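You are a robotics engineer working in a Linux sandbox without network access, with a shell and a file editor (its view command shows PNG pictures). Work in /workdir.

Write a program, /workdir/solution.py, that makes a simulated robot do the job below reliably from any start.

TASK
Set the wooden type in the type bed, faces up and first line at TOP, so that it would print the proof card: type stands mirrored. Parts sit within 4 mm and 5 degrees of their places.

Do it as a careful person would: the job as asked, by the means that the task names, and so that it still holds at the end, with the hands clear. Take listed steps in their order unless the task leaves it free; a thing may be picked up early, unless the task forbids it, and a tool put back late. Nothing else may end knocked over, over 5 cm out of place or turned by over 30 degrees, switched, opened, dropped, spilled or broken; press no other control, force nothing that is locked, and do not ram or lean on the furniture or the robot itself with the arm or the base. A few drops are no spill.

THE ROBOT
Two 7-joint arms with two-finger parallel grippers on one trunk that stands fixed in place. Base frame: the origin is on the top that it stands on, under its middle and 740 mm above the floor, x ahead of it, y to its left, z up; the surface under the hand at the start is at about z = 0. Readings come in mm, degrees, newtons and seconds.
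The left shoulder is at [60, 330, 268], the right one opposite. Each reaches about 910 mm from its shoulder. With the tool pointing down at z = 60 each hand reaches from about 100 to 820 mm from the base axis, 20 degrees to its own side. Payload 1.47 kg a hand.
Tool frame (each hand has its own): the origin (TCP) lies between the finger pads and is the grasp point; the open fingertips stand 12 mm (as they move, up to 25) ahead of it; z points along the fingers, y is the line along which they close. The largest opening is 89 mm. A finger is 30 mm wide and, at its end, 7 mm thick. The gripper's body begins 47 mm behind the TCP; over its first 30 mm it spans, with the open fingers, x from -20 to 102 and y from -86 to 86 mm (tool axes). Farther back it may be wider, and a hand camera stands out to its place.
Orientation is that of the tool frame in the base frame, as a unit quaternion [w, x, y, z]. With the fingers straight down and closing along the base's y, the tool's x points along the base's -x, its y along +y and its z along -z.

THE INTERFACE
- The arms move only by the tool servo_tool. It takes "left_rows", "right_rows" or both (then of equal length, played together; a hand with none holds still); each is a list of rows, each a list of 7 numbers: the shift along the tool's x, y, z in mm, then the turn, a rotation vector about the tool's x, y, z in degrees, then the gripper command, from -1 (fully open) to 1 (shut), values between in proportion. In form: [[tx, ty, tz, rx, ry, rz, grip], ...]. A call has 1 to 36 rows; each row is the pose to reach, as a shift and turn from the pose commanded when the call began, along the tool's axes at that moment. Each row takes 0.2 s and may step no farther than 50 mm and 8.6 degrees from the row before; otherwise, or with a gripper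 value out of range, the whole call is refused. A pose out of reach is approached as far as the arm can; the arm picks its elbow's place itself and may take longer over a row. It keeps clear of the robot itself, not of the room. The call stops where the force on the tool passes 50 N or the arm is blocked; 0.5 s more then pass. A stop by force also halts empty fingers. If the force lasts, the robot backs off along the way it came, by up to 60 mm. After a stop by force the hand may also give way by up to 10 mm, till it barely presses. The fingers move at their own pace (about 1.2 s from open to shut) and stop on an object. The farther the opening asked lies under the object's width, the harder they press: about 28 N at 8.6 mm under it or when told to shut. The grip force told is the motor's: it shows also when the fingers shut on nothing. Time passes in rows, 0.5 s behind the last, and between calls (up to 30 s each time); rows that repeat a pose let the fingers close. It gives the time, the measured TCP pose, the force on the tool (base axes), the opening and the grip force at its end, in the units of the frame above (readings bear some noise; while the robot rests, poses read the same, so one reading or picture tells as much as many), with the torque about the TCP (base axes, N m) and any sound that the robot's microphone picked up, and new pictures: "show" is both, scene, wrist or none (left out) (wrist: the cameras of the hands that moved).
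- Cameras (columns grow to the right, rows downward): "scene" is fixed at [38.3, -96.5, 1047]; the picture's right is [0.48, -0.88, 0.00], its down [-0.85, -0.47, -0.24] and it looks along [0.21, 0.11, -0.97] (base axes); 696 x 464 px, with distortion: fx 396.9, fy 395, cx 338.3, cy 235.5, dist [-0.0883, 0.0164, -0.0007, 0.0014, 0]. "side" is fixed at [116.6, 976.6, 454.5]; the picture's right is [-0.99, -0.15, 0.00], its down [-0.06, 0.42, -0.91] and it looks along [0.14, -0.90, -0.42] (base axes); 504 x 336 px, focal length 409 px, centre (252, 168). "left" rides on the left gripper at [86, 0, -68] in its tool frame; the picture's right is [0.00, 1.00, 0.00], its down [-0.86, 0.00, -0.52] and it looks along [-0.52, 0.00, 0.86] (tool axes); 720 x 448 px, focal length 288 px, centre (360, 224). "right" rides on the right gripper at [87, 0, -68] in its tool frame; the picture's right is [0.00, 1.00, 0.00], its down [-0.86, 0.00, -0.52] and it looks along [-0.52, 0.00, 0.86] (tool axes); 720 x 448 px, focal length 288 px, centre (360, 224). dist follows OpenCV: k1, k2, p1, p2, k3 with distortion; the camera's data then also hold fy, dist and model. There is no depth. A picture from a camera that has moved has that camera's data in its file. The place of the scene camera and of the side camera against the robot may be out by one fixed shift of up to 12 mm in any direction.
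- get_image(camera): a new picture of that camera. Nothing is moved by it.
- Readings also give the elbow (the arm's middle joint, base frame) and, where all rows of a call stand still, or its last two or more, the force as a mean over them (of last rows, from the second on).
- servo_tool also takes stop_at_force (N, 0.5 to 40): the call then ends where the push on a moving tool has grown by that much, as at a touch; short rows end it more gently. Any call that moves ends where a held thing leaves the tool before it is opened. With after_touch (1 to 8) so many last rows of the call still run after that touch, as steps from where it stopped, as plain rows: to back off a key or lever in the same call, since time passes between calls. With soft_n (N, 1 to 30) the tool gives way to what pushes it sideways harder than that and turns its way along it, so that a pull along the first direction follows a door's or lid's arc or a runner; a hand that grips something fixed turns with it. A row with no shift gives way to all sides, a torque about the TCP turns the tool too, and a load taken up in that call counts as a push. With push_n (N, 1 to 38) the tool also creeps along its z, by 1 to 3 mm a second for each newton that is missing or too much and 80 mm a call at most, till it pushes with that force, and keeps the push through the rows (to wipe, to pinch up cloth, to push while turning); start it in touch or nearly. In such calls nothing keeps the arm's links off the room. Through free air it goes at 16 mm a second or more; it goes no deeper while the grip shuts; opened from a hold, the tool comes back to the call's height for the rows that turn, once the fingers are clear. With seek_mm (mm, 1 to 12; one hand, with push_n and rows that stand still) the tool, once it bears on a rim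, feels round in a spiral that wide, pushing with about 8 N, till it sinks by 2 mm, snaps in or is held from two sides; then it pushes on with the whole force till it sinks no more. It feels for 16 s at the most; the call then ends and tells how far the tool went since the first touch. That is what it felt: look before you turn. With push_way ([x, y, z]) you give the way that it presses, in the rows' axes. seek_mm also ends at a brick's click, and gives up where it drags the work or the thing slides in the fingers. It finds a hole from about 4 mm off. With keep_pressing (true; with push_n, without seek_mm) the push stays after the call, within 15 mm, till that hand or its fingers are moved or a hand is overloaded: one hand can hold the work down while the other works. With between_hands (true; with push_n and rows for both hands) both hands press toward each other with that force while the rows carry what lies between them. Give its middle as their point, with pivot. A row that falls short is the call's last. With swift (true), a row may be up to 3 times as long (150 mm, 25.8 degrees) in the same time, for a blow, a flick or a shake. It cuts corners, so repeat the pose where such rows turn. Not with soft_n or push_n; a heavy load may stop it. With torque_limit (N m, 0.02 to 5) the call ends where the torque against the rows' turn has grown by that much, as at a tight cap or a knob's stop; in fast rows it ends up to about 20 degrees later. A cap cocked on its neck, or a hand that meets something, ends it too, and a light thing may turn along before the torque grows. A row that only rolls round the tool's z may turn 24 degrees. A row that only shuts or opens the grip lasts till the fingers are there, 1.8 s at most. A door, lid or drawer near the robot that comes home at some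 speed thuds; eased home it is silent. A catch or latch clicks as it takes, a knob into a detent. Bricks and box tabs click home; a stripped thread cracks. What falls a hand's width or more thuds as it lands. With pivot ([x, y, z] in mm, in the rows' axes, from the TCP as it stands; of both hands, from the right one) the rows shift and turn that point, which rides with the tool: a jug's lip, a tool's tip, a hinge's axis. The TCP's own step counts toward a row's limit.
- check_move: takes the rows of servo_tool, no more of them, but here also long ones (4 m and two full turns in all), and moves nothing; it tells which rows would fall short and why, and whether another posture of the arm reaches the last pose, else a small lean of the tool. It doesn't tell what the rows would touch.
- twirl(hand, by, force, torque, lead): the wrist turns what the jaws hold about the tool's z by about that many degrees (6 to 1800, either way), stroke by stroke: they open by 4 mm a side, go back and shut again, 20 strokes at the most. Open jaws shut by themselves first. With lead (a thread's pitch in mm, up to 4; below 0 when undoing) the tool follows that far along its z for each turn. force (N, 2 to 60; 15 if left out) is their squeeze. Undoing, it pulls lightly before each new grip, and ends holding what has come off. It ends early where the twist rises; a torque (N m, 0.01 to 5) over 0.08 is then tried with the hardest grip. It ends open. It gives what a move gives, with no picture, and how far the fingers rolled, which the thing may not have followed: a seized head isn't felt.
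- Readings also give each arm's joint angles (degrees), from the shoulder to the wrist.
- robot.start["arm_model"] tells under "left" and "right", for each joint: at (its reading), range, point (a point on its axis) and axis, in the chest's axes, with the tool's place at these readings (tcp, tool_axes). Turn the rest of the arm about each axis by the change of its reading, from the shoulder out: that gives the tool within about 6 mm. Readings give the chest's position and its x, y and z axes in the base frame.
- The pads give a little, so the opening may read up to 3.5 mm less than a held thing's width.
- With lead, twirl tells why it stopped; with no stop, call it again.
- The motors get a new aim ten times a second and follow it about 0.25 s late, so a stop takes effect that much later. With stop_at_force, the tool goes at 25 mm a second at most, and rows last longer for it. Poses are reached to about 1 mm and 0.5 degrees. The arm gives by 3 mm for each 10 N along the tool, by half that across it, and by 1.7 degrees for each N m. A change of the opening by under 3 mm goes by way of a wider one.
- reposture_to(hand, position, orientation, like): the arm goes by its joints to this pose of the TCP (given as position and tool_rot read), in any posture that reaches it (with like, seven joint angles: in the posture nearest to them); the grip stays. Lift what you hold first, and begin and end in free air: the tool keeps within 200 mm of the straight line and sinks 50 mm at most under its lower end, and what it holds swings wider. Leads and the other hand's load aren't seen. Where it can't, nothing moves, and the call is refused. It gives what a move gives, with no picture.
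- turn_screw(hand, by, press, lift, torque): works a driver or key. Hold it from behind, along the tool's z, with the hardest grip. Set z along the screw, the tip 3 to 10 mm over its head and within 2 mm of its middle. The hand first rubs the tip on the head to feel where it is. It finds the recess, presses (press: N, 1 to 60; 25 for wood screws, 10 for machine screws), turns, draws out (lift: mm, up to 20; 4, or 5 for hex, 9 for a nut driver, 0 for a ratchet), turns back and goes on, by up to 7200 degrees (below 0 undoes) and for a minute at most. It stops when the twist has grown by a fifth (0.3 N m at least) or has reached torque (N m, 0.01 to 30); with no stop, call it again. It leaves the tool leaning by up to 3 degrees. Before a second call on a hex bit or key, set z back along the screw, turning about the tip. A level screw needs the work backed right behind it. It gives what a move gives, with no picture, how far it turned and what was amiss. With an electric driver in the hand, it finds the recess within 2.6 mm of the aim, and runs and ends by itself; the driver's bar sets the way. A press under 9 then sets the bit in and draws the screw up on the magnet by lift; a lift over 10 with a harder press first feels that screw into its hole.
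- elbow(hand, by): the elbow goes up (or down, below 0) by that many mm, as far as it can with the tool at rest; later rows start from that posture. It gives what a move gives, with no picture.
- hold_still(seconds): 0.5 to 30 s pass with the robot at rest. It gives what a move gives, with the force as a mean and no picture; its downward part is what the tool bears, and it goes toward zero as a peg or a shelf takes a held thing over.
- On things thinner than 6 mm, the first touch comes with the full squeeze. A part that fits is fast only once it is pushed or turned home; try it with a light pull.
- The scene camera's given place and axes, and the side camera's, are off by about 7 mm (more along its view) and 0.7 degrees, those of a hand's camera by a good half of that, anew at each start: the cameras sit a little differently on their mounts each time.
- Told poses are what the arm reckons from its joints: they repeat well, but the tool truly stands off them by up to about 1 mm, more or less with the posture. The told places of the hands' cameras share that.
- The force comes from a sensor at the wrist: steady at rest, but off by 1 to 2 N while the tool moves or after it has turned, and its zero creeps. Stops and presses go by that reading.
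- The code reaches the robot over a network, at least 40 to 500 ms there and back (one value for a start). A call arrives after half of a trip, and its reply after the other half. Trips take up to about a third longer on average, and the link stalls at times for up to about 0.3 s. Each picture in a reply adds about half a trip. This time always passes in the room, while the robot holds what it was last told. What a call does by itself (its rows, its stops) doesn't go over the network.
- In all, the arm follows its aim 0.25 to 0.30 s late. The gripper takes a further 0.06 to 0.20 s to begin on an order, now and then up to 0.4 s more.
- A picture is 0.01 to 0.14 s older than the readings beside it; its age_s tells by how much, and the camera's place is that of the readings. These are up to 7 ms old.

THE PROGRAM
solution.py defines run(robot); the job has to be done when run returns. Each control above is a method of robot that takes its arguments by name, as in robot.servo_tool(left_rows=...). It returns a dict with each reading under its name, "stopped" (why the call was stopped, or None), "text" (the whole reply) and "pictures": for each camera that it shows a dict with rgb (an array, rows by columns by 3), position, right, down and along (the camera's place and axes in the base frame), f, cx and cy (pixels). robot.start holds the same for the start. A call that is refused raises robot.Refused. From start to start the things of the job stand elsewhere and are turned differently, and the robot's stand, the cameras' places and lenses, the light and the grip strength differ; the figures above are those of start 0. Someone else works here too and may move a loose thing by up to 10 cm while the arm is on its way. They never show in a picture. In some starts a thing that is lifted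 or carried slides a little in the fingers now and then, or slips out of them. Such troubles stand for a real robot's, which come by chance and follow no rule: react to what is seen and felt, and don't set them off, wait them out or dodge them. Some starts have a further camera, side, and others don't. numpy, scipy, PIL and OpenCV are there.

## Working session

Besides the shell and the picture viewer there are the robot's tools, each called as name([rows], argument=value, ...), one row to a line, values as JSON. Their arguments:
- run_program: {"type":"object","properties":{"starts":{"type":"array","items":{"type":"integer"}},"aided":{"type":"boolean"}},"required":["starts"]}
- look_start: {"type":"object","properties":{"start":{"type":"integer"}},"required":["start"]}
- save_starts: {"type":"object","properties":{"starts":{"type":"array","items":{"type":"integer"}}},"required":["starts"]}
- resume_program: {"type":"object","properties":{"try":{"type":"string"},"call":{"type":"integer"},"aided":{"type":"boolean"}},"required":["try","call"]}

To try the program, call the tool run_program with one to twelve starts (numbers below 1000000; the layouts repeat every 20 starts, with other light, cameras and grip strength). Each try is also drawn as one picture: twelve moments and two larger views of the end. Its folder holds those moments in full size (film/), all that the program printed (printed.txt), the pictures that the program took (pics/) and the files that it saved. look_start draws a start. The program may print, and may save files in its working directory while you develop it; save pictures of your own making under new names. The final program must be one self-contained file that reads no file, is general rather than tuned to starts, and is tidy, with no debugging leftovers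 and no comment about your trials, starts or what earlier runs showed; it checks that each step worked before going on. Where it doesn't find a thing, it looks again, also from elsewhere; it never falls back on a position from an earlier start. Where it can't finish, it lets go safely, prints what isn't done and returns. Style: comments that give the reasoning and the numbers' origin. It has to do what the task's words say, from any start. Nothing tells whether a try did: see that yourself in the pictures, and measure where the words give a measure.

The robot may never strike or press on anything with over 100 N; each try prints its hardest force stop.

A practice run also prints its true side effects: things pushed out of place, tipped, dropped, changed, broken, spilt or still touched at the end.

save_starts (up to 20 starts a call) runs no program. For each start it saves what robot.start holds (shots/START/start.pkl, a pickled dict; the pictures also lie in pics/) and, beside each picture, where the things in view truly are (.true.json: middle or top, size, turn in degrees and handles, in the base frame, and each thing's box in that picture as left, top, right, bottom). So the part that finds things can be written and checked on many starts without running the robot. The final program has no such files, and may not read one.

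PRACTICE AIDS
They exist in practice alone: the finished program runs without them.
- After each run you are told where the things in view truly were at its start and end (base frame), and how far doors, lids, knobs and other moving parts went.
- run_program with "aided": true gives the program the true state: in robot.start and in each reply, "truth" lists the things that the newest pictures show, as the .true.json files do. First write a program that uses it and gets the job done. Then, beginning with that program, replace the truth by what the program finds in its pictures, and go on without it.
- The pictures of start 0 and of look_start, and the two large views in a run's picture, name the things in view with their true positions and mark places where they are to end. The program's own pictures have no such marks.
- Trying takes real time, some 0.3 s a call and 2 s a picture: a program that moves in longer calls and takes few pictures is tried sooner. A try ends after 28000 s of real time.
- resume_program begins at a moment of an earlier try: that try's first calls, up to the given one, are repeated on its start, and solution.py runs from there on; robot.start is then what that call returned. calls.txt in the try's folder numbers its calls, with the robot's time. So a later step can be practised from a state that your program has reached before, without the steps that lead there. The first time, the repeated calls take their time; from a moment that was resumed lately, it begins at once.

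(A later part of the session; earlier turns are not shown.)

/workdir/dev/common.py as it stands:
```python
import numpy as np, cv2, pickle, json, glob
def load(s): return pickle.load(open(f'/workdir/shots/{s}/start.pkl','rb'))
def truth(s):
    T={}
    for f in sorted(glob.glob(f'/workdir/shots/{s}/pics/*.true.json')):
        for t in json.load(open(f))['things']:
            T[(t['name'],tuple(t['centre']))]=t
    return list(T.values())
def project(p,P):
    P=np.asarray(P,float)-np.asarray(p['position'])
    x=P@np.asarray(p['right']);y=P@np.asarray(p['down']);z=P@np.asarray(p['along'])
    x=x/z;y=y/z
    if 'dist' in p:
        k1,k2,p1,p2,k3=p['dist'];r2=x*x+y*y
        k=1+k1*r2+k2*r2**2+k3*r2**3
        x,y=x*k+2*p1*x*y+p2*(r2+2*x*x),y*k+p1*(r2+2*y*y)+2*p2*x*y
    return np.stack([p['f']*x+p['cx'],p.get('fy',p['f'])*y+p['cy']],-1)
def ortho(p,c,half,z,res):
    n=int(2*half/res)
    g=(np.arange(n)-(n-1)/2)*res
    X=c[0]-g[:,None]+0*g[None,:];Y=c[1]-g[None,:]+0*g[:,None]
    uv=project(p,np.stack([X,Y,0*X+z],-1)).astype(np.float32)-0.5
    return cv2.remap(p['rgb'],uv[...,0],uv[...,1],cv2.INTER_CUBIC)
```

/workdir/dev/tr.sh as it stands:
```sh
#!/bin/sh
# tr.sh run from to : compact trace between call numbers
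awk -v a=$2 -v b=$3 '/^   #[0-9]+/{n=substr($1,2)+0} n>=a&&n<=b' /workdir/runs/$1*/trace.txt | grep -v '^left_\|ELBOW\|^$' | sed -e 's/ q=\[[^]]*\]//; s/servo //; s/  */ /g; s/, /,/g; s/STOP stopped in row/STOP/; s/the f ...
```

```bash
cd /workdir; sed -n 30,165p src/4_job.py; cat src/debug.py; cat build.sh
```

```text
def lean_in(sort, middle, way, play, rim):
    """A block's poses for entering a gap, first against the wall that lies this way from its middle.

    The gap is wider than the block by play, and its walls end at the height rim.
    The leading lower edge dips 4 mm into the gap, 2.5 mm from its wall, while the
    other edge stays 2.4 mm over the rim; that allows for errors of about 2 mm.
    """
    half = abs(way) @ half_size(sort)
    slant = np.degrees(np.arcsin(6.4 / (2 * half)))

    def edge_at(past_wall, over_rim, tilt):
        edge = middle * (1, 1, 0) + way * (half + play / 2 + past_wall) + Z * (rim + over_rim)
        return Pose(from_rotvec(np.cross(Z, way) * tilt), edge) @ Pose(p=Z * BODY / 2 - way * half)

    # Aiming 1 mm past the wall makes sure of touching it, with about 3 N.
    return [edge_at(-2.5, 3, slant), edge_at(-2.5, -4, slant), edge_at(0.4, -4, slant),
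            edge_at(1, -4.5, 0), edge_at(-play / 2, -6, 0)]


class Grip:
    """A way to take a block: the pads on the two sides across one of its axes.

    shift is the fingers' offset along the pads, and play their distance from it while open.
    """

    def __init__(self, arm, block, axis, flip, pitch=0.0, depth=LEVEL, shift=0.0, play=6.0):
        self.arm, self.block = arm, block
        middle, half = block.box
        self.width = 2 * half[axis]
        self.opening = self.width + 2 * play
        y = flip * middle.R[:, axis]
        x = unit(np.cross(Z, y))
        z = np.cross(x, y)
        R = np.c_[x, y, z] @ turn(1, -pitch)
        # A pitched finger leads with a corner, which is kept at the depth and near the block's middle.
        tips = middle.p + z * (depth - FINGER_HALF_WIDTH * abs(np.sin(np.radians(pitch)))) + x * (shift - pitch / 6)
        self.tool = Pose(R, tips - R[:, 2] * tip_ahead(self.width))
        self.hover = self.tool.shifted(-z * HOVER)
        self.held = Block(block.sort, self.tool.inv @ block.pose)
        self.place = None       # where it is to be set, or
        self.up = None          # the block's own direction that is to point up on the table
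        self.allow = 0.0        # the least slack that it was planned with


class Room:
    """What is known of the things on the table, and what an arm may do among them."""

    def __init__(self, arms):
        self.arms = arms
        self.card = self.bed = None
        self.lines, self.places = (), []
        self.blocks = []
        self.bad_grips, self.bad_spots = [], []     # what was tried in vain

    # ---- what the pictures show

    def hidden(self, view, point, but=None):
        """Whether the robot, the card or a block stands between the camera and a point."""
        sight = np.linspace(point, view.pose.p + 45 * unit(point - view.pose.p), 120)
        if ball_gap(np.c_[sight, np.zeros(len(sight))], np.vstack([MAST] + [arm.balls() for arm in self.arms])) < 3:
            return True
        boxes = view.fingers + [block.box for block in self.blocks if block is not but]
        return card_distance(self.card, sight).min() < 10 or any(box_hides(*b, view.pose.p, point) for b in boxes)

    def looks_at_bed(self, view):
        return view.pose.p[2] < 300 and over_bed(self.bed, view.on_level(view.centre, 0)[0], 10)

    def sight_bed(self, view):
        """The bed's pose as the arm reckons here: its told pose is out by up to 1 mm, with the posture."""
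        if not self.looks_at_bed(view):
            return self.bed
        hidden = view.fingers + [(block.pose, block.half + 2.5) for block in self.blocks]
        local = view.pose.inv @ self.bed
        parts = [(view, bed_relief(self.lines), hidden), (view, BedOutline(), hidden)]
        x = fit_edges(parts, lambda x: [local @ Pose.step(x)] * 2, (1.5, 1.5, 0.7, 0.1, 0.1, 0.4), (6, 4, 2, 2))
        return self.bed @ Pose.step(x)

    def in_slot(self, block):
        local = self.bed.inv @ block.pose
        return abs(local.p[1] - LINE_Y).min() < 3 and abs(wrap(4 * local.yaw)) < 4 * 4

    def observe(self, view):
        """Bring the list of blocks up to date with a picture, and give those that it showed."""
        correction = self.bed @ self.sight_bed(view).inv
        seen = []
        for block in find_blocks(view, self.card, self.bed):
            if over_bed(self.bed, block.pose.p):
                # Type is measured against the bed's own edges.  What is askew there can't be standing flat.
                block.pose = correction @ block.pose
                if not (self.looks_at_bed(view) and block.grain < 1.3 and self.in_slot(block)):
                    continue
            seen.append(block)
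        unseen = [old for old in self.blocks if not any(old.overlaps(new) for new in seen)]
        for new in seen:
            rivals = [old for old in self.blocks if old not in seen and old.overlaps(new)]
            if all(new.supersedes(old) for old in rivals):
                self.blocks = [block for block in self.blocks if block not in rivals] + [new]
        for old in unseen:
            uv = view.project(old.pose.p + Z * 4 + grid(5, 5, 2.5))
            bare = view.inside(uv).all() and np.median(sample(view.share(WARM), uv)) < 0.04
            # One too many of a sort means that a block is seen where somebody has moved it to.
            moved = self.surplus(old.sort) > 0 and not over_bed(self.bed, old.pose.p) and any(
                new.sort == old.sort and norm(new.pose.p - old.pose.p) < 120 for new in seen)
            if moved or bare and view.grain(old.pose.p) < max(1.5, old.grain) and not self.hidden(view, old.pose.p, old):
                self.blocks.remove(old)
        return seen

    def strays(self, view):
        """Points where a picture shows wood or ink that belongs to nothing known, the largest patch first."""
        mask = (sum(view.stuff) > 0.5).astype(np.uint8)
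        corners = np.array(list(product((1, -1), repeat=3)))
        for block in self.blocks:
            middle, half = block.box
            local = view.pose.inv(middle(corners * (half + 2.5 * min(view.grain(middle.p), 3))))
            if local[:, 2].min() > 10:
                cv2.fillConvexPoly(mask, cv2.convexHull(view.pixels(local).round().astype(np.int32)), 0)
        mask = cv2.morphologyEx(mask, cv2.MORPH_OPEN, np.ones((3, 3)))
        count, labels, stats, centres = cv2.connectedComponentsWithStats(mask)
        grey = view.share(WARM) < 0.04
        found = []
        for k in range(1, count):
            point = view.on_level(centres[k], RIM_Z)[0]
            area = stats[k, cv2.CC_STAT_AREA] * (view.pose.inv(point)[2] / view.focal[0]) ** 2
            reach = min(arm.distance(point) for arm in self.arms)
            # A block shows 300 to 2200 square mm, less if it lies on others.
            if not (100 < area < 6000 and 70 < reach < 750 and view.grain(point) < 4):
                continue
            # Patches of a wooden floor or of furniture have no grey table round them.
            if over_bed(self.bed, point, 25) or grey[ring_round(labels == k, 3, 6)].mean() > 0.65:
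                if card_distance(self.card, np.linspace(view.pose.p, point, 200)).min() > 5:
                    found.append((area, point))
        return [point for _, point in sorted(found, key=lambda f: -f[0])]

    # ---- the state of the forme



# ======================= development harness (not part of the final program)
import pickle as _pk, time as _tm, traceback as _tb
np.set_printoptions(suppress=True, precision=1, linewidth=200)
_run = run
_LOG = []
_LIMIT = 800
_F = open('trace.txt', 'w')
def _p(*a):
    print(*a, file=_F, flush=True)
class _Spy:
    def __init__(s, r):
        s._r = r; s.start = r.start; s.Refused = r.Refused; s.n = 0; s.last = r.start
    def __getattr__(s, name):
        def f(**kw):
            try: r = getattr(s._r, name)(**kw)
            except s.Refused as e:
                _p('   REFUSED', name, e); raise
            s.n += 1
            if s.n == _LIMIT: raise Unfinished('DEV LIMIT')
            if name == 'get_image':
                c = kw['camera']; pic = dict(r['pictures'][c]); pic['png'] = cv2.imencode('.jpg', pic.pop('rgb')[..., ::-1], [cv2.IMWRITE_JPEG_QUALITY, 95, cv2.IMWRITE_JPEG_SAMPLING_FACTOR, cv2.IMWRITE_JPEG_SAMPLING_FACTOR_444])[1]
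                J = _J[0]; P = lambda p: p and (p.R, p.p)
                _LOG.append(dict(n=s.n, cam=c, pic=pic, truth=r.get('truth'), state={k: v for k, v in s.last.items() if k not in ('pictures', 'arm_model', 'text', 'truth')},
                                 mounts={a.name: P(a.mount) for a in J.arms}, held={a.name: a.held and (a.held.sort, P(a.held.pose)) for a in J.arms},
                                 bed=P(J.room.bed), card=P(J.room.card), blocks=[(b.sort, P(b.pose), b.grain) for b in J.room.blocks]))
                _p(f'   #{s.n} pic {c}')
            elif name == 'check_move':
                if 'fall short' in r['text']: _p(f'   #{s.n} CHECK', r['text'][:400])
            else:
                s.last = r
                h = kw.get('hand') or ('left' if 'left_rows' in kw else 'right')
                _p(f"   #{s.n} {name[:5]} {h[0]} n={len(kw.get(h + '_rows', []))} t={r['clock']} {r[h + '_position']} F={r[h + '_contact_force']} w={r[h + '_width']}/{r[h + '_grasp_force']} q={np.round(r[h + '_joint angles']).astype(int).tolist()}",
                   ('STOP ' + r['stopped'][:130]) if r['stopped'] else '', [('EXTRA', k[:60], v) for k, v in r.items() if k not in s.start and name != 'elbow' and not any(w in k for w in ('stopped', 'text', 'mean force', 'allow a turn'))] or '')
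            return r
        return f
_J = []
def _d(o):
    if isinstance(o, Arm): return o.name
    if isinstance(o, Pose): return f'{o.p}@{o.yaw:.1f}'
    if isinstance(o, Place): return f'{o.sort}/L{o.line}/{o.push}'
    if isinstance(o, Block): return f'{o.sort}{_d(o.pose)}' + ('' if o.face_up else f'up{o.pose.R[2]}') + f'g{o.grain:.1f}s{o.score:.2f}'
    if isinstance(o, Grip): return f'Grip({o.arm.name} {_d(o.block)} tool {_d(o.tool)} z{o.tool.R[:, 2]} open {o.opening} -> {_d(o.place) if o.place else o.up})'
    if isinstance(o, (list, tuple)): return '(' + ', '.join(map(_d, o)) + ')'
    if isinstance(o, View): return 'view'
    if isinstance(o, float): return f'{o:.2f}'
    return str(o)
def _wrap(cls, name, after=None):
    f = getattr(cls, name, None)
    if not f: return
    def g(self, *a, **k):
        t = _tm.process_time(); h0 = a and isinstance(a[0], Arm) and a[0].held
        r = f(self, *a, **k)
        _p(f'{name}{_d(a[:1] if name in ("choose", "enter") else a)} = {_d(r)} [{_tm.process_time() - t:.1f}s]', after(self, a, r, h0) if after else '')
        return r
    setattr(cls, name, g)
_six = lambda p: np.array2string(np.r_[p.p, to_rotvec(p.R)], precision=2)
for _n in ('take', 'set_block', 'put_down', 'search', 'park', 'put_in', 'enter'): _wrap(Compositor, _n)
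for _n in ('choose', 'observe', 'strays'): _wrap(Room, _n)
_wrap(Compositor, 'examine', lambda s, a, r, h: f'-> {_d(s.examined)}')
_wrap(Compositor, 'calibrate', lambda s, a, r, h: f'mount {_six(a[0].mount)} bed {_d(s.room.bed)}')
_wrap(Compositor, 'survey', lambda s, a, r, h: f'card mid {_d(s.room.card @ Pose(p=Y * 81.5))} missing {s.room.missing()} {_d(s.room.blocks)}')
_wrap(Compositor, 'take_stock', lambda s, a, r, h: f'card mid {_d(s.room.card @ Pose(p=Y * 81.5))} missing {s.room.missing()} n {len(s.room.blocks)}')
_wrap(Compositor, 'sight_held', lambda s, a, r, h: f'{h.sort} d {np.round(a[0].held.pose.p - h.pose.p, 2).tolist()} {np.round(to_rotvec(a[0].held.pose.R @ h.pose.R.T), 1).tolist()} s {a[0].held.score:.3f}')
_wrap(Compositor, 'proofread', lambda s, a, r, h: 'FORME ' + ' '.join(f'{p.sort}{s.room.offset(s.room.block_at(p), p)[0][:2]}' for L in s.room.places for p in L if s.room.block_at(p)))
_route = Room.route
def _r(self, arm, start, goal, *a):
    r = _route(self, arm, start, goal, *a)
    if not r: _p('   NOROUTE', _d((start, goal)), a[0], f'{self.slack(arm, [goal], *a[:2]):.1f}')
    return r
Room.route = _r
_init = Compositor.__init__
def _i(self, r):
    _J.append(self); _init(self, r)
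Compositor.__init__ = _i
def run(robot):
    t = _tm.time()
    try: _run(_Spy(robot))
    finally:
        _pk.dump(_LOG, open('log.pkl', 'wb')); J = _J[0]
        T = robot.get_image(camera='scene').get('truth') if 'truth' in robot.start else None
        if T and J.room.bed:
            T = [t for t in (T['things'] if isinstance(T, dict) else T) if 'block' in t['name']]
            B = [Block('*' if 'heart' in t['name'] else t['name'].split()[1].upper(), Pose.flat(*t['centre'][:2], t['centre'][2] - 1, t['yaw']) @ Pose(turn(0, t.get('tilt') or 0))) for t in T]
            E = [min((norm(o[0]), o[1], p.sort, abs(wrap(b.pose.yaw - J.room.bed.yaw))) for b in B if b.sort == p.sort for o in [J.room.offset(b, p)]) for L in J.room.places for p in L]
            print('EVAL worst %.1f mm %.1f deg' % (max(e[0] for e in E), max(e[1] for e in E)), 'H flipped' * any(e[2] == 'H' and e[3] > 90 for e in E))
        print(f'real {_tm.time() - t:.0f} s; BED', J.room.bed and (round(float(J.room.bed.p[0]), 1), round(float(J.room.bed.p[1]), 1), round(float(J.room.bed.yaw), 2)))
#!/bin/sh
cd /workdir; cat src/[1-9]_*.py > dev/sol.py
if [ "$1" = final ]; then cp dev/sol.py solution.py; elif [ "$1" = debug ]; then cat dev/sol.py src/debug.py > solution.py; fi
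```

```bash
cd /workdir; dev/tr.sh 011_start52 280 330 220; cat dev/lg.py
```

```text
 #280 r n=13 t=533.2 [339.5,-114.0,55.4] F=[-0.2,-0.1,-0.3] w=36.8/27.2 
enter(right) = True 
 #281 r n=11 t=536.1 [335.4,-114.2,47.1] F=[-0.1,0.2,-0.3] w=36.8/27.0 
 #282 r n=13 t=539.4 [339.7,-114.3,42.2] F=[0.0,-0.3,0.0] w=36.8/27.0 
enter(right) = True 
 #283 r n=6 t=541.2 [339.8,-113.7,40.9] F=[-0.6,-0.3,1.0] w=36.8/27.1 STOP 5 : force
put_in(right,A/L0/0,[ 278.8 -119.9 0. ]@-89.9,0) = True 
 #284 r n=4 t=543.1 [339.8,-113.7,40.8] F=[-0.2,0.0,0.0] w=44.1/0.1 
 #285 r n=5 t=544.8 [339.7,-114.1,82.6] F=[0.1,-0.1,-0.2] w=44.1/0.1 
 #286 pic right
observe(view) = (C[ 339.3 -180.6 16.7]@-90.1g0.4s0.98,E[ 219.4 -151.6 16.9]@-89.7g0.6s0.95,R[ 339.4 -148.4 16.7]@-89.8g0.5s0.98,A[ 339.5 -114.6 16.7]@-90.2g0.6s0.98,F[339.4 -82.9 16.7]@-90.2g0.8s0.96,T[339.6 -55.8 16.7]@
set_block(right,A/L0/0) = True 
choose((left,right)) = Grip(right T[ 1.6 -421.7 10.7]@120.0g2.1s0.99 tool [ -4.8 -425.4 34.5]@-150.0 z[ 0.4 0.2 -0.9] open 41.0 -> [0. 0. 1.]) 
 #288 r n=30 t=552.2 [-3.6,-426.1,75.9] F=[-0.7,-0.6,0.5] w=40.9/0.0 
 #289 elbow r n=0 t=553.4 [-3.9,-426.5,76.1] F=[-0.7,-0.3,0.5] w=40.9/0.1 
 #290 pic right
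observe(view) = (T[ 3.7 -420.2 10.6]@118.8g0.8s0.99) 
choose((right)) = Grip(right T[ 3.7 -420.2 10.6]@118.8g0.8s0.99 tool [ -2.7 -423.8 34.5]@-151.2 z[ 0.4 0.2 -0.9] open 41.0 -> [0. 0. 1.]) 
 #291 r n=11 t=554.9 [-3.2,-425.3,76.0] F=[0.1,-0.1,-0.1] w=40.9/0.1 [('EXTRA','right hand out of reach,approached as far as the arm can',"row 2 (row 2: the arm would meet the robot's body; short by 4.0 mm and 1.0 degree
 #292 r n=2 t=556.0 [-3.2,-425.3,76.0] F=[0.0,-0.1,-0.2] w=40.9/0.0 
 NOROUTE ([ -2.7 -423.8 76.5]@-151.2,[ -11.7 -400.6 115. ]@128.0) 89.0 -99.0
 NOROUTE ([ -2.7 -423.8 76.5]@-151.2,[ -39.4 -365.1 150. ]@128.0) 89.0 -99.0
 NOROUTE ([ -2.7 -423.8 76.5]@-151.2,[ -64.1 -333.6 230. ]@128.0) 89.0 -99.0
 NOROUTE ([ -2.7 -423.8 76.5]@-151.2,[ -9.5 -441.5 115. ]@-122.0) 89.0 -99.0
 #294 r n=9 t=558.7 [-33.6,-481.7,149.8] F=[0.5,0.3,-0.6] w=88.4/0.0 
 #295 pic right
 NOROUTE ([ -33.7 -481.3 150. ]@-121.6,[ 28.2 -425.4 115. ]@-12.0) 89.0 -99.0
 NOROUTE ([ -33.7 -481.3 150. ]@-121.6,[ 72.2 -434.7 150. ]@-12.0) 89.0 -99.0
 NOROUTE ([ -33.7 -481.3 150. ]@-121.6,[ 111.3 -443. 230. ]@-12.0) 89.0 -12.0
 NOROUTE ([ -33.7 -481.3 150. ]@-121.6,[ 13.5 -443.3 115. ]@-67.0) 89.0 -99.0
 NOROUTE ([ -33.7 -481.3 150. ]@-121.6,[ 31.1 -484.7 150. ]@-67.0) 89.0 -99.0
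 #297 r n=9 t=561.7 [47.0,-520.9,228.7] F=[0.5,0.5,-0.4] w=88.4/0.1 
 #298 pic right
 NOROUTE ([ 46.8 -521.3 229. ]@-67.0,[ -21.3 -421.6 115. ]@-177.0) 89.0 -99.0
 NOROUTE ([ 46.8 -521.3 229. ]@-67.0,[ -66.2 -424. 150. ]@-177.0) 89.0 -99.0
 #300 r n=16 t=566.1 [-105.9,-426.8,230.0] F=[0.1,-0.3,-0.3] w=88.4/0.1 
 #301 pic right
observe(view) = (T[ 3.1 -420.2 10.6]@118.4g1.1s0.98) 
observe(view) = (H[ 267.5 -418.9 10.7]@82.4g1.3s0.94,T[ 2.1 -420.3 10.6]@119.5g1.4s0.96) 
observe(view) = (T[ 3.6 -420.6 10.6]@118.5g1.4s0.97,H[ 268. -419. 10.7]@85.0g3.2s0.98) 
examine([ 3.7 -420.2 10.6]) = None [2.0s] -> T[ 3.1 -420.6 10.7]@118.1g0.7s0.68
take(Grip(right T[ 3.7 -420.2 10.6]@118.8g0.8s0.99 tool [ -2.7 -423.8 34.5]@-151.2 z[ 0.4 0.2 -0.9] open 41.0 -> [0. 0. 1.])) = False [2.1s] 
choose((left,right)) = Grip(right T[ 3.1 -420.6 10.7]@118.1g0.7s0.68 tool [ 7.1 -428.1 34.2]@-61.9 z[-0.3 0.5 -0.8] open 49.0 -> [0. 0. 1.]) 
 #302 r n=4 t=570.8 [-105.9,-426.9,229.9] F=[0.3,-0.1,-0.3] w=48.4/0.1 
 #303 CHECK right hand would fall short: row 20,21,22 (row 20: the arm would meet the robot's body; short by 9.0 mm and 6.0 degrees; another posture of the arm reaches the last pose)
choose((left,right)) = Grip(right T[ 3.1 -420.6 10.7]@118.1g0.7s0.68 tool [ -4.6 -424.7 34.4]@-151.9 z[ 0.5 0.3 -0.8] open 41.0 -> [0. 0. 1.]) 
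 #304 CHECK right hand would fall short: row 10,11,12 (row 10: the arm would meet the robot's body; short by 9.0 mm and 2.0 degrees; another posture of the arm reaches the last pose)
 #305 r n=4 t=573.2 [-105.9,-426.9,229.9] F=[0.4,-0.1,-0.2] w=40.3/0.1 
 #306 CHECK right hand would fall short: row 10,11,12 (row 10: the arm would meet the robot's body; short by 4.0 mm and 1.0 degrees; another posture of the arm reaches the last pose)
choose((left,right)) = Grip(left T[242.1 344.7 10.7]@-25.0g1.9s0.99 tool [244.9 343.4 32.6]@155.0 z[-0.2 0.1 -1. ] open 49.0 -> [0. 0. 1.]) 
 #308 r n=14 t=577.3 [124.0,-622.3,289.7] F=[0.6,0.5,-0.5] w=40.3/0.0 
 #309 r n=4 t=579.6 [123.8,-622.3,289.7] F=[0.5,0.3,-0.5] w=88.7/0.1 
park(right) = None 
 #310 pic scene
observe(view) = (A[ 87.6 151.7 10.7]@105.0g2.7s1.00,H[ 266.5 -423.3 10.7]@85.0g2.7s0.98,*[159.7 262.8 10.7]@-60.0g2.7s1.00,I[ 395.6 -407.7 10.7]@-80.0g2.6s1.00,T[237.5 348.5 10.7]@-25.0g2.6s0.99,W[403.6 204.3 10.7]@95.0g
take_stock(view) = None card mid [ 557.8 -121.2 0. ]@-83.5 missing [] n 15
choose((left,right)) = Grip(left T[242.1 344.7 10.7]@-25.0g1.9s0.99 tool [244.9 343.4 32.6]@155.0 z[-0.2 0.1 -1. ] open 49.0 -> [0. 0. 1.]) 
 #312 l n=14 t=584.7 [245.7,344.4,73.7] F=[-0.4,0.9,0.1] w=48.7/0.0 
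 #313 elbow l n=0 t=586.2 [245.6,344.7,73.6] F=[-0.1,0.6,0.1] w=48.7/0.0 
 #314 pic left
observe(view) = (*[164.6 260.3 10.6]@-57.8g0.7s0.98,T[242.9 344.5 10.7]@-25.5g0.6s0.97) 
choose((left)) = Grip(left T[242.9 344.5 10.7]@-25.5g0.6s0.97 tool [245.7 343.1 32.6]@154.5 z[-0.2 0.1 -1. ] open 49.0 -> [0. 0. 1.]) 
 #315 l n=11 t=589.4 [246.0,342.9,32.6] F=[-0.4,0.4,0.1] w=48.7/0.1 
 #316 l n=4 t=591.5 [246.0,342.9,32.7] F=[-0.3,0.3,0.5] w=36.8/27.0 
 #317 l n=5 t=593.2 [245.8,343.0,74.7] F=[-0.3,-0.1,-0.1] w=36.8/27.1 
take(Grip(left T[242.9 344.5 10.7]@-25.5g0.6s0.97 tool [245.7 343.1 32.6]@154.5 z[-0.2 0.1 -1. ] open 49.0 -> [0. 0. 1.])) = True 
 #319 l n=7 t=595.6 [281.7,176.9,73.8] F=[-0.2,0.1,-0.3] w=36.8/27.3 
 #320 l n=16 t=599.2 [281.1,177.4,32.6] F=[0.2,0.4,0.8] w=36.8/26.7 STOP 14 : force
 #321 l n=4 t=601.1 [281.2,177.3,32.6] F=[-0.1,-0.2,0.3] w=48.7/0.1 
 #322 l n=5 t=602.8 [281.2,177.8,75.2] F=[0.1,-0.1,-0.1] w=48.7/0.0 
put_down(left,[0. 0. 1.]) = None 
choose((left,right)) = Grip(left T[279.6 180.6 10.6]@-63.5g1.0s1.00 tool [279.6 180.6 34.4]@-63.5 open 49.0 -> T/L2/-1) 
 #324 l n=25 t=608.7 [279.8,180.5,76.3] F=[0.0,0.0,0.1] w=48.7/0.1 
 #325 pic left
observe(view) = (W[406.2 202.8 10.6]@96.7g0.7s0.98,T[279.4 183.3 10.7]@-63.6g0.7s0.98,A[ 91.7 151.5 10.6]@106.5g1.3s0.97) 
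choose((left)) = Grip(left T[279.4 183.3 10.7]@-63.6g0.7s0.98 tool [279.4 183.3 34.4]@-63.6 open 49.0 -> T/L2/-1) 
 #326 l n=11 t=611.9 [279.7,183.6,34.8] F=[0.3,-0.3,0.6] w=48.7/0.1 
 #327 l n=4 t=614.0 [279.7,183.7,34.8] F=[0.1,-0.1,0.7] w=36.8/27.3 
 #328 l n=5 t=615.7 [279.8,184.4,76.3] F=[0.1,-0.5,-0.6] w=36.8/26.6 
take(Grip(left T[279.4 183.3 10.7]@-63.6g0.7s0.98 tool [279.4 183.3 34.4]@-63.6 open 49.0 -> T/L2/-1)) = True 
 #330 l n=10 t=618.6 [218.1,-60.2,73.4] F=[0.5,0.0,-0.1] w=36.8/26.7 
import pickle,glob,cv2,numpy as np
from sol import *
np.set_printoptions(suppress=True,precision=2,linewidth=190)
def log(run):
    f=glob.glob(f'/workdir/runs/{run}*/log.pkl'); assert len(f)==1,f
    return {e['n']:e for e in pickle.load(open(f[0],'rb'))}
def P(t): return t and Pose(*t)
def view(e):
    p=dict(e['pic']);p['rgb']=cv2.imdecode(p['png'],1)[...,::-1].copy()
    if e['cam']=='scene': return View(p)
    class R:
        def get_image(s,camera): return {'pictures':{camera:p}}
    a=Arm(R(),e['cam'],e['state']);a.mount=P(e['mounts'].get(e['cam']));h=e['held'][e['cam']];a.held=h and Block(h[0],P(h[1]))
    return a.picture()
def srt(t): return '*' if 'heart' in t['name'] else t['name'].split()[1].upper()
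def things(e):
    T=e['truth'] or [];T=T['things'] if isinstance(T,dict) else T
    return [t for t in T if 'block' in t['name']]
def sheet(imgs,name='/workdir/out/s.png',cols=2,scale=1.0):
    imgs=[cv2.resize(np.ascontiguousarray(i),None,fx=scale,fy=scale,interpolation=cv2.INTER_AREA if scale<1 else cv2.INTER_CUBIC) for i in imgs]
    h=max(i.shape[0] for i in imgs);w=max(i.shape[1] for i in imgs);rows=-(-len(imgs)//cols)
    S=np.zeros((h*rows,w*cols,3),np.uint8)
    for k,i in enumerate(imgs): S[k//cols*h:k//cols*h+i.shape[0],k%cols*w:k%cols*w+i.shape[1]]=i
    cv2.imwrite(name,S[...,::-1])
def tool(e,h=None):
    h=h or e['cam'];w,*xyz=e['state'][h+'_tool_rot'];return Pose(Rotation.from_quat([*xyz,w]).as_matrix(),e['state'][h+'_position'])
def overlay(v,blocks,centre,half=90,k=4,colors=((0,255,0),(0,255,255),(255,255,0))):
    c=np.round(v.project(centre)).astype(int);lo=c-half
    im=cv2.warpAffine(v.raw,np.array([[k,0,-(lo[0]-0.5)*k-0.5],[0,k,-(lo[1]-0.5)*k-0.5]],float),(2*half*k,2*half*k),flags=cv2.INTER_CUBIC)
    f=lambda P:np.round((((v.project(P)-lo+0.5)*k-0.5)*16).clip(-1e5,1e5)).astype(np.int32)
    for i,(s,p) in enumerate(blocks):
        col=colors[i%len(colors)]
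        for r in rings(s): cv2.polylines(im,[f(p(np.c_[r,np.full(len(r),BODY/2+RELIEF)]))],True,col,1,cv2.LINE_AA,4)
        h=half_size(s);R=rectangle(-h[0],h[0],-h[1],h[1])
        for z in (1,-1): cv2.polylines(im,[f(p(np.c_[R,np.full(4,z*h[2])]))],True,col,1,cv2.LINE_AA,4)
        for r in R: cv2.polylines(im,[f(p(np.array([[*r,h[2]],[*r,-h[2]]])))],False,col,1,cv2.LINE_AA,4)
    return im
if __name__=='__main__':
    import sys
    L=log(sys.argv[1]);ns=[int(a) for a in sys.argv[2:]]
    ims=[cv2.putText(view(L[n]).raw.copy(),f'#{n}',(5,20),0,0.7,(255,255,0),2) for n in ns]
    sheet(ims,cols=min(len(ns),2 if len(ns)<5 else 3),scale=1 if len(ns)<3 else 0.8 if len(ns)<5 else 0.6)
```

```bash
cd /workdir; dev/tr.sh 011_start52 330 500 200 | grep -v "^ #[0-9]* [lr] n=" | grep -v "^enter\|pic \|^put_in\|sight_held" | tail -60; grep -n "#291\|#288\|#289" runs/011_start52/trace.txt | cut -c1-600
```

```text
choose((left,right)) = Grip(left *[164.6 260.3 10.6]@-57.8g0.7s0.98 tool [168.4 254.2 34.3]@-57.8 z[-0.3 0.4 -0.9] open 49.0 -> [0. 0. 1.]) 
 #395 elbow r n=0 t=741.1 [122.9,-622.3,290.4] F=[-0.2,0.0,-0.4] w=44.1/0.0 
 #397 repos r n=0 t=745.0 [123.1,-622.6,290.0] F=[-0.3,0.1,-0.2] w=88.7/0.0 
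park(right) = None 
observe(view) = (H[ 266.6 -423.2 10.7]@85.0g2.7s0.99,*[159.9 262.5 10.7]@-55.0g2.7s1.00,I[ 395.5 -407.6 10.7]@-80.0g2.6s1.00,W[403.7 204.4 10.7]@95.0g2.5s0.99) 
take_stock(view) = None card mid [ 557.8 -121.2 0. ]@-83.5 missing [] n 15
choose((left,right)) = Grip(left *[164.6 260.3 10.6]@-57.8g0.7s0.98 tool [168.4 254.2 34.3]@-57.8 z[-0.3 0.4 -0.9] open 49.0 -> [0. 0. 1.]) 
 #401 elbow l n=0 t=753.2 [167.6,253.7,77.4] F=[0.0,0.3,0.2] w=48.4/0.0 
observe(view) = (*[163.6 261.3 10.7]@-57.8g0.8s0.97) 
choose((left)) = Grip(left *[163.6 261.3 10.7]@-57.8g0.8s0.97 tool [167.5 255.2 34.3]@-57.8 z[-0.3 0.4 -0.9] open 49.0 -> [0. 0. 1.]) 
take(Grip(left *[163.6 261.3 10.7]@-57.8g0.8s0.97 tool [167.5 255.2 34.3]@-57.8 z[-0.3 0.4 -0.9] open 49.0 -> [0. 0. 1.])) = True 
put_down(left,[0. 0. 1.]) = None 
choose((left,right)) = Grip(left *[278.4 180.1 10.7]@-57.3g1.0s1.00 tool [278.4 180.1 34.4]@122.7 open 49.0 -> */L1/-1) 
 #413 elbow l n=0 t=776.4 [278.3,180.1,75.7] F=[-0.2,0.0,-0.2] w=48.7/0.2 
observe(view) = (*[280.5 179.6 10.7]@-57.3g0.7s0.97) 
choose((left)) = Grip(left *[280.5 179.6 10.7]@-57.3g0.7s0.97 tool [280.5 179.6 34.4]@122.7 open 49.0 -> */L1/-1) 
take(Grip(left *[280.5 179.6 10.7]@-57.3g0.7s0.97 tool [280.5 179.6 34.4]@122.7 open 49.0 -> */L1/-1)) = True 
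observe(view) = (T[219.4 -56.4 16.7]@-90.0g0.7s0.99,T[339.7 -56.7 16.7]@-89.6g0.6s0.99) 
observe(view) = (*[279.8 -58.3 16.6]@-89.4g0.6s0.98,T[339.6 -56.8 16.6]@-89.7g0.7s0.98) 
set_block(left,*/L1/-1) = True 
choose((left,right)) = Grip(right H[ 267.5 -418.9 10.7]@82.4g1.3s0.94 tool [ 267.1 -422. 32.6]@82.4 z[ 0. 0.2 -1. ] open 49.0 -> [0. 0. 1.]) 
 #430 elbow l n=0 t=809.9 [122.1,622.7,291.3] F=[0.0,0.1,-0.1] w=44.1/0.1 
 #432 repos l n=0 t=813.6 [122.5,622.8,291.0] F=[-0.2,-0.2,0.4] w=88.4/0.1 
park(left) = None 
observe(view) = (H[ 266.6 -423.2 10.7]@85.0g2.7s0.98,I[ 395.6 -407.6 10.7]@-80.0g2.6s1.00,W[403.6 204.3 10.7]@95.0g2.5s0.99) 
take_stock(view) = None card mid [ 557.8 -121.2 0. ]@-83.5 missing [] n 15
choose((left,right)) = Grip(right H[ 267.5 -418.9 10.7]@82.4g1.3s0.94 tool [ 267.1 -422. 32.6]@82.4 z[ 0. 0.2 -1. ] open 49.0 -> [0. 0. 1.]) 
observe(view) = (I[ 395.3 -405.5 10.6]@-81.6g0.7s0.98,H[ 267.4 -420.3 10.6]@82.3g0.6s0.99) 
choose((right)) = Grip(right H[ 267.4 -420.3 10.6]@82.3g0.6s0.99 tool [ 266.9 -423.3 32.6]@82.3 z[ 0. 0.2 -1. ] open 49.0 -> [0. 0. 1.]) 
take(Grip(right H[ 267.4 -420.3 10.6]@82.3g0.6s0.99 tool [ 266.9 -423.3 32.6]@82.3 z[ 0. 0.2 -1. ] open 49.0 -> [0. 0. 1.])) = True 
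put_down(right,[0. 0. 1.]) = None 
choose((left,right)) = Grip(right H[ 298.8 -420.7 10.7]@85.9g1.0s1.00 tool [ 298.9 -419.3 34.4]@85.9 open 49.0 -> H/L1/-1) 
observe(view) = (I[ 395.7 -405.5 10.6]@-81.4g0.7s0.95,H[ 299. -421. 10.7]@85.8g0.6s0.98) 
choose((right)) = Grip(right H[ 299. -421. 10.7]@85.8g0.6s0.98 tool [ 299.1 -419.5 34.4]@85.8 open 49.0 -> H/L1/-1) 
take(Grip(right H[ 299. -421. 10.7]@85.8g0.6s0.98 tool [ 299.1 -419.5 34.4]@85.8 open 49.0 -> H/L1/-1)) = True 
 #453 elbow r n=0 t=850.8 [278.8,-99.1,72.3] F=[-0.2,-0.1,-0.2] w=36.8/27.4 
observe(view) = (E[ 219. -151.9 16.8]@-89.7g0.5s0.97,R[ 339.5 -148.7 16.7]@-90.1g0.5s0.99,A[ 218.7 -119.5 16.8]@-90.4g0.6s0.98,A[ 339.7 -114.9 16.7]@-90.0g0.6s0.98) 
observe(view) = (E[ 218.9 -152.1 16.8]@-89.7g0.5s0.97,R[ 339.5 -148.7 16.7]@-90.1g0.5s0.99,A[ 218.7 -119.5 16.8]@-90.2g0.6s0.99,A[ 339.5 -114.9 16.7]@-90.2g0.6s0.99,H[279.3 -93. 16.7]@-90.0g0.6s0.98,*
set_block(right,H/L1/-1) = True 
choose((left,right)) = None [1.2s] 
 #465 elbow r n=0 t=873.8 [120.5,-622.2,290.0] F=[0.1,-0.1,0.0] w=44.1/0.1 
 #467 repos r n=0 t=877.2 [120.7,-622.4,290.0] F=[-0.2,0.0,0.1] w=88.7/0.1 
park(right) = None 
observe(view) = (I[ 395.6 -407.7 10.7]@-80.0g2.6s1.00,W[403.6 204.3 10.7]@95.0g2.5s0.99) 
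take_stock(view) = None card mid [ 557.8 -121.2 0. ]@-83.5 missing ['T'] n 14
observe(view) = (I[ 395.6 -407.7 10.7]@-80.0g2.6s1.00,W[403.5 204.3 10.7]@95.0g2.5s0.99) 
strays(view) = () 
observe(view) = () 
strays(view) = () 
observe(view) = () 
strays(view) = ([-177.4 759.6 14. ]) 
 #481 elbow l n=0 t=893.9 [-188.8,780.8,114.1] F=[-0.3,0.2,-0.1] w=88.4/0.1 
 #485 elbow l n=0 t=899.4 [-193.3,740.8,115.1] F=[-0.9,0.4,-0.3] w=88.4/0.1 
observe(view) = () 
observe(view) = () 
observe(view) = () 
examine([-177.4 759.6 14. ]) = None [1.9s] -> T[-198.6 841.3 33.3]@-81.5up[-1. 0.3 -0.1]g0.7s0.41
search() = True [2.1s] 
choose((left,right)) = Grip(left T[-198.6 841.3 33.3]@-81.5up[-1. 0.3 -0.1]g0.7s0.41 tool [-198. 846.3 50.9]@161.8 z[-0.1 -0.3 -1. ] open 49.0 -> [-1. -0. -0.]) 
 #490 elbow l n=0 t=907.9 [-194.0,857.3,91.4] F=[-0.6,0.2,0.2] w=48.4/0.1 
382:   #288 servo r n=30 t=552.2 [-3.6, -426.1, 75.9] F=[-0.7, -0.6, 0.5] w=40.9/0.0 q=[-104, -38, -40, 172, -15, 70, 28]  
383:   #289 elbow r n=0 t=553.4 [-3.9, -426.5, 76.1] F=[-0.7, -0.3, 0.5] w=40.9/0.1 q=[-117, -34, -23, 173, -5, 68, 20]  
387:   #291 servo r n=11 t=554.9 [-3.2, -425.3, 76.0] F=[0.1, -0.1, -0.1] w=40.9/0.1 q=[-117, -34, -24, 173, -5, 68, 20]  [('EXTRA', 'right hand out of reach, approached as far as the arm can', "row 2 (row 2: the arm would meet the robot's body; short by 4.0 mm and 1.0 degrees)")]
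```

```bash
cd /workdir; grep -n "Grip(right T\[ *[0-9]\.\|Grip(right T\[ *-[0-9]\." runs/009_start12/trace.txt | cut -c1-300; grep -h "CHECK\|EXTRA" runs/009*/trace.txt runs/010*/trace.txt runs/011*/trace.txt | cut -c1-330 | head -40; ls shots | head -30; cat dev/t2.py
```

```text
274:choose((left, right)) = Grip(right T[   3.4 -423.    10.7]@120.0g2.1s0.99 tool [  -3.  -426.6   34.5]@-150.0 z[ 0.4  0.2 -0.9] open 41.0 -> [0. 0. 1.]) [0.1s] 
279:choose((right)) = Grip(right T[   3.3 -421.5   10.6]@118.9g0.7s0.99 tool [  -3.1 -425.    34.5]@-151.1 z[ 0.4  0.2 -0.9] open 41.0 -> [0. 0. 1.]) [0.1s] 
283:take(Grip(right T[   3.3 -421.5   10.6]@118.9g0.7s0.99 tool [  -3.1 -425.    34.5]@-151.1 z[ 0.4  0.2 -0.9] open 41.0 -> [0. 0. 1.])) = True [0.0s] 
   #7 elbow l n=0 t=17.3 [121.6, 623.1, 290.7] F=[1.7, -3.1, 0.5] w=88.9/0.1 q=[-62, -37, -13, 138, -8, 78, 8]  [('EXTRA', 'left hand out of reach, approached as far as the arm can', 'row 1')]
   #13 elbow l n=0 t=32.0 [320.0, 40.7, 289.8] F=[-0.3, -0.6, 1.0] w=88.9/0.1 q=[32, -30, 26, 139, -18, 57, -106]  [('EXTRA', 'left hand out of reach, approached as far as the arm can', 'row 1')]
   #24 elbow l n=0 t=54.3 [255.5, 97.1, 250.4] F=[1.9, -3.4, 0.0] w=88.9/0.0 q=[37, -42, 11, 150, 9, 64, -8]  [('EXTRA', 'left hand out of reach, approached as far as the arm can', 'row 1')]
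   #45 elbow r n=0 t=93.1 [255.6, -97.0, 251.0] F=[0.4, 2.9, 1.1] w=88.9/0.0 q=[37, -42, 11, 150, 9, 64, -8]  [('EXTRA', 'right hand out of reach, approached as far as the arm can', 'row 1')]
   #49 elbow r n=0 t=98.2 [278.9, -146.1, 97.1] F=[0.4, 2.1, 0.9] w=88.9/0.0 q=[38, -31, -7, 172, 27, 30, -81]  [('EXTRA', 'right hand out of reach, approached as far as the arm can', 'row 1')]
   #73 elbow r n=0 t=149.5 [308.8, -288.2, 75.8] F=[0.1, 0.8, 0.2] w=48.9/0.1 q=[3, -28, 8, 171, 6, 37, -16]  [('EXTRA', 'right hand out of reach, approached as far as the arm can', 'row 1')]
   #101 elbow r n=0 t=209.7 [122.4, -623.2, 291.8] F=[-0.2, -0.5, -0.9] w=43.9/0.1 q=[-54, -38, -18, 138, -11, 79, 12]  [('EXTRA', 'right hand out of reach, approached as far as the arm can', 'row 1')]
   #114 elbow l n=0 t=238.3 [219.8, -177.1, 74.6] F=[0.1, 0.5, -0.2] w=36.9/22.7 q=[65, 23, 8, 113, -5, 44, -14]  [('EXTRA', 'left hand out of reach, approached as far as the arm can', 'row 1')]
   #184 elbow l n=0 t=394.9 [119.5, 622.1, 288.4] F=[-0.1, -0.6, 0.4] w=43.9/0.0 q=[-62, -37, -12, 139, -8, 78, 8]  [('EXTRA', 'left hand out of reach, approached as far as the arm can', 'row 1')]
   #207 elbow r n=0 t=446.2 [-2.3, -428.9, 77.8] F=[-0.4, -1.3, -0.9] w=41.1/0.1 q=[-120, -34, -18, 173, -2, 68, 18]  [('EXTRA', 'right hand out of reach, approached as far as the arm can', 'row 1')]
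   #219 elbow r n=0 t=474.7 [320.1, -338.6, 76.7] F=[0.5, -0.4, 0.5] w=48.9/0.2 q=[-17, -27, 19, 170, 14, 37, -72]  [('EXTRA', 'right hand out of reach, approached as far as the arm can', 'row 1')]
   #226 elbow r n=0 t=487.6 [218.4, -60.2, 71.4] F=[-0.1, -0.4, -0.5] w=36.9/22.3 q=[29, -15, 34, 160, 14, 34, -41]  [('EXTRA', 'right hand out of reach, approached as far as the arm can', 'row 1')]
   #237 elbow r n=0 t=509.2 [482.8, 109.0, 77.4] F=[-0.1, 0.2, -0.1] w=49.1/0.1 q=[33, 38, 17, 91, -13, 53, -50]  [('EXTRA', 'right hand out of reach, approached as far as the arm can', 'row 1')]
   #244 elbow r n=0 t=522.0 [219.7, -92.2, 73.7] F=[0.1, 0.2, 0.1] w=36.9/22.3 q=[36, -20, 23, 165, 14, 35, -44]  [('EXTRA', 'right hand out of reach, approached as far as the arm can', 'row 1')]
   #255 elbow r n=0 t=543.3 [91.0, 149.8, 74.8] F=[0.1, -0.3, -0.2] w=49.1/0.1 q=[48, 13, 36, 136, -8, 22, -16]  [('EXTRA', 'right hand out of reach, approached as far as the arm can', 'row 1')]
   #262 elbow r n=0 t=555.0 [178.1, 138.2, 76.1] F=[0.3, 0.3, -0.1] w=37.2/21.8 q=[41, 13, 33, 136, -6, 22, -18]  [('EXTRA', 'right hand out of reach, approached as far as the arm can', 'row 1')]
   #268 elbow r n=0 t=566.6 [177.7, 141.5, 76.0] F=[-0.2, 0.0, 0.1] w=49.1/0.0 q=[47, 18, 29, 124, -14, 41, -10]  [('EXTRA', 'right hand out of reach, approached as far as the arm can', 'row 1')]
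   #275 elbow r n=0 t=582.2 [217.7, -119.9, 72.9] F=[-0.1, 0.0, -0.4] w=36.9/23.2 q=[35, -26, 22, 169, 16, 36, 132]  [('EXTRA', 'right hand out of reach, approached as far as the arm can', 'row 1')]
   #287 elbow r n=0 t=611.2 [122.4, -624.0, 289.0] F=[-0.3, 0.4, 0.0] w=43.9/0.2 q=[-57, -37, -16, 138, -10, 78, 10]  [('EXTRA', 'right hand out of reach, approached as far as the arm can', 'row 1')]
   #293 elbow l n=0 t=624.6 [168.7, 255.0, 77.1] F=[-0.2, -1.1, 1.5] w=48.9/0.0 q=[21, -30, 28, 170, 6, 67, -20]  [('EXTRA', 'left hand out of reach, approached as far as the arm can', 'row 1')]
   #305 elbow l n=0 t=651.0 [281.0, 181.4, 76.7] F=[-0.2, 1.5, -1.5] w=48.9/0.0 q=[10, -27, 29, 168, 21, 38, 142]  [('EXTRA', 'left hand out of reach, approached as far as the arm can', 'row 1')]
   #312 elbow l n=0 t=663.4 [280.0, -62.0, 72.0] F=[0.0, -0.8, -0.2] w=36.9/23.2 q=[17, 15, 44, 132, -17, 38, 163]  [('EXTRA', 'left hand out of reach, approached as far as the arm can', 'row 1')]
   #323 elbow l n=0 t=689.5 [122.9, 622.7, 289.7] F=[0.0, -0.2, 0.1] w=43.9/0.0 q=[-66, -36, -9, 138, -5, 78, 6]  [('EXTRA', 'left hand out of reach, approached as far as the arm can', 'row 1')]
   #339 elbow r n=0 t=724.9 [299.8, -417.2, 76.1] F=[-0.3, -0.3, -0.2] w=49.1/0.1 q=[-32, -28, 15, 170, 12, 37, 65]  [('EXTRA', 'right hand out of reach, approached as far as the arm can', 'row 1')]
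   #361 elbow l n=0 t=774.1 [243.3, 343.8, 76.1] F=[-1.0, 2.0, 0.0] w=48.9/0.0 q=[-8, -37, 11, 175, 2, 53, 152]  [('EXTRA', 'left hand out of reach, approached as far as the arm can', 'row 1')]
   #373 elbow l n=0 t=796.2 [280.1, 176.6, 75.9] F=[0.0, -0.2, -0.4] w=49.1/0.2 q=[15, -25, 24, 167, 16, 37, 139]  [('EXTRA', 'left hand out of reach, approached as far as the arm can', 'row 1')]
   #380 elbow l n=0 t=809.5 [278.9, -129.6, 71.6] F=[0.4, -0.4, 0.0] w=36.9/23.1 q=[42, 22, 24, 119, -13, 42, 164]  [('EXTRA', 'left hand out of reach, approached as far as the arm can', 'row 1')]
   #403 elbow r n=0 t=861.6 [279.1, -160.4, 68.7] F=[0.2, 0.2, -0.4] w=36.9/22.8 q=[21, -20, 20, 166, 12, 34, -61]  [('EXTRA', 'right hand out of reach, approached as far as the arm can', 'row 1')]
   #414 elbow r n=0 t=885.3 [279.6, -156.7, 82.2] F=[0.1, 0.0, -0.1] w=49.1/0.1 q=[14, -24, 28, 165, 18, 38, 115]  [('EXTRA', 'right hand out of reach, approached as far as the arm can', 'row 1')]
   #434 elbow r n=0 t=927.2 [122.0, -623.1, 289.6] F=[-0.1, 0.5, 0.2] w=43.9/0.1 q=[-55, -38, -18, 138, -11, 78, 11]  [('EXTRA', 'right hand out of reach, approached as far as the arm can', 'row 1')]
   #440 elbow l n=0 t=939.1 [404.9, 203.1, 78.0] F=[0.3, 0.6, -0.1] w=48.4/0.0 q=[-49, -10, 71, 149, 16, 36, 105]  [('EXTRA', 'left hand out of reach, approached as far as the arm can', 'row 1')]
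   #447 elbow l n=0 t=955.4 [279.9, -176.6, 76.6] F=[0.0, 0.0, -0.3] w=36.9/22.9 q=[44, 29, 25, 108, -16, 47, -12]  [('EXTRA', 'left hand out of reach, approached as far as the arm can', 'row 1')]
   #466 elbow l n=0 t=998.9 [122.2, 623.3, 290.2] F=[-0.1, -0.3, -0.7] w=88.9/0.0 q=[-57, -37, -16, 138, -10, 78, 10]  [('EXTRA', 'left hand out of reach, approached as far as the arm can', 'row 1')]
   #4 elbow r n=0 t=10.6 [123.0, -623.6, 290.5] F=[0.2, 0.0, -0.1] w=88.8/0.1 q=[-65, -36, -10, 138, -6, 78, 6]  [('EXTRA', 'right hand out of reach, approached as far as the arm can', 'row 1')]
   #8 elbow l n=0 t=21.0 [122.5, 623.6, 290.0] F=[1.1, -0.1, -0.9] w=88.8/0.1 q=[-51, -38, -20, 138, -13, 79, 13]  [('EXTRA', 'left hand out of reach, approached as far as the arm can', 'row 1')]
   #19 elbow l n=0 t=34.1 [255.8, 96.7, 250.6] F=[1.3, -0.1, -0.7] w=88.8/0.2 q=[32, -43, 15, 150, 12, 64, -11]  [('EXTRA', 'left hand out of reach, approached as far as the arm can', 'row 1')]
   #39 elbow r n=0 t=65.6 [255.7, -96.6, 250.7] F=[0.0, -0.1, 0.2] w=88.8/0.0 q=[40, -42, 8, 150, 7, 64, -6]  [('EXTRA', 'right hand out of reach, approached as far as the arm can', 'row 1')]
   #82 elbow r n=0 t=142.9 [540.4, -325.6, 74.2] F=[0.1, 0.1, -0.1] w=49.2/0.0 q=[42, 20, -42, 125, 22, 42, 58]  [('EXTRA', 'right hand out of reach, approached as far as the arm can', 'row 1')]
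   #131 elbow r n=0 t=232.4 [304.0, 147.1, 76.9] F=[-0.1, 0.0, 0.1] w=49.2/0.1 q=[39, 26, 26, 112, -16, 46, 27]  [('EXTRA', 'right hand out of reach, approached as far as the arm can', 'row 1')]
   #148 elbow r n=0 t=259.9 [366.4, 158.5, 76.4] F=[-0.1, 0.0, 0.2] w=49.2/0.1 q=[41, 32, 20, 101, -14, 49, 58]  [('EXTRA', 'right hand out of reach, approached as far as the arm can', 'row 1')]
0
1
10
11
12
13
14
15
16
17
18
19
2
3
4
5
6
7
8
9
# offline dry run of the planner on true layouts
from common import load,truth
import pickle,time,sys
from sol import *
np.set_printoptions(suppress=True,precision=0,linewidth=170)
def srt(t): return '*' if 'heart' in t['name'] else t['name'].split()[1].upper()
beds=pickle.load(open('beds.pkl','rb'))
class Fake:
    class Refused(Exception):pass
def setup(s):
    d=load(s);T=truth(s);tc=[t for t in T if 'card' in t['name']][0]
    r=Fake();r.start=d;J=Compositor(r);R=J.room
    R.card=Pose.flat(*tc['centre'][:2],0,tc['yaw'])@Pose(p=-81.5*Y)
    b=beds[s];R.bed=Pose.flat(b[0],b[1],0,b[3] if b[3]<0 else b[3]-180)
    R.lines=('CRAFT','WITH*','HEART');R.places=[lay_out(i,t) for i,t in enumerate(R.lines)]
    R.blocks=[Block(srt(t),Pose.flat(*t['centre'][:2],BODY/2,t['yaw']),1) for t in T if 'block' in t['name']]
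    for a in J.arms: park(a)
    return J
def put(a,t,w=49):
    a.aim=t;q=Rotation.from_matrix(t.R).as_quat();a.readings.update({a.name+'_position':t.p,a.name+'_tool_rot':[q[3],*q[:3]],a.name+'_width':w,a.name+'_joint angles':a.postures([t])[0]*a.signs})
def park(a): put(a,a.rest,89);a.parked=a.balls()
FAILS=[]
def dry(J,steps=45,until=None):
    out=[];ok=True;R=J.room
    while R.state()[1] and len(out)<steps and not (until and until()):
        g=R.choose(J.arms,R.state()[0],J.active)
        if not g: out.append('STUCK '+str([(b.sort,b.pose.p) for b in R.state()[0]][-3:]));return False,out
        a=g.arm
        if J.active not in (None,a): park(J.active);J.active=None;continue
        J.active=a
        r1=R.route(a,a.aim,g.hover,g.opening,None,g.allow)
        if not r1: FAILS.append((a.name,a.to_polar(a.aim),a.to_polar(g.hover)))
        R.blocks.remove(g.block)
        if g.place: t=R.bed@g.place.pose@g.held.pose.inv;h=t.shifted(Z*32)
        else: t=R.free_spot(a,g.hover,g.held,g.up);h=t.shifted(Z*HOVER)
        r2=R.route(a,g.hover,h,g.width,g.held)
        if not r2: FAILS.append((a.name,a.to_polar(g.hover),a.to_polar(h)))
        for r in (r1,r2):
            if r:
                for u,v in zip(r,r[1:]):
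                    d,an=u.gap(v); assert d<49 and an<8.5,(d,an)
        R.blocks.append(Block(g.block.sort,t@g.held.pose,1));put(a,h)
        ln=lambda t:np.degrees(np.arccos(min(1,-t.R[2,2])))
        out.append(a.name[0]+g.block.sort+('' if g.place else f'({ln(g.tool):.0f}>{ln(t):.0f}{"dsu"[int(g.up[2])+1]})')+(f'[{g.allow}]' if g.allow else '')+('' if r1 else '!R1')+('' if r2 else '!R2')+(f'^{max(t.p[2] for t in r2):.0f}' if r2 and max(t.p[2] for t in r2)>110 else '')+('~' if g.opening-g.width<11 else ''))
        ok&=bool(r1 and r2)
    return ok,out
if __name__=='__main__':
  for s in range(20):
    t=time.time();ok,out=dry(setup(s));print(s,f'{time.time()-t:.0f}s',len(out),' '.join(o for o in out if len(o)>2))
  for f in FAILS: print(f)
```

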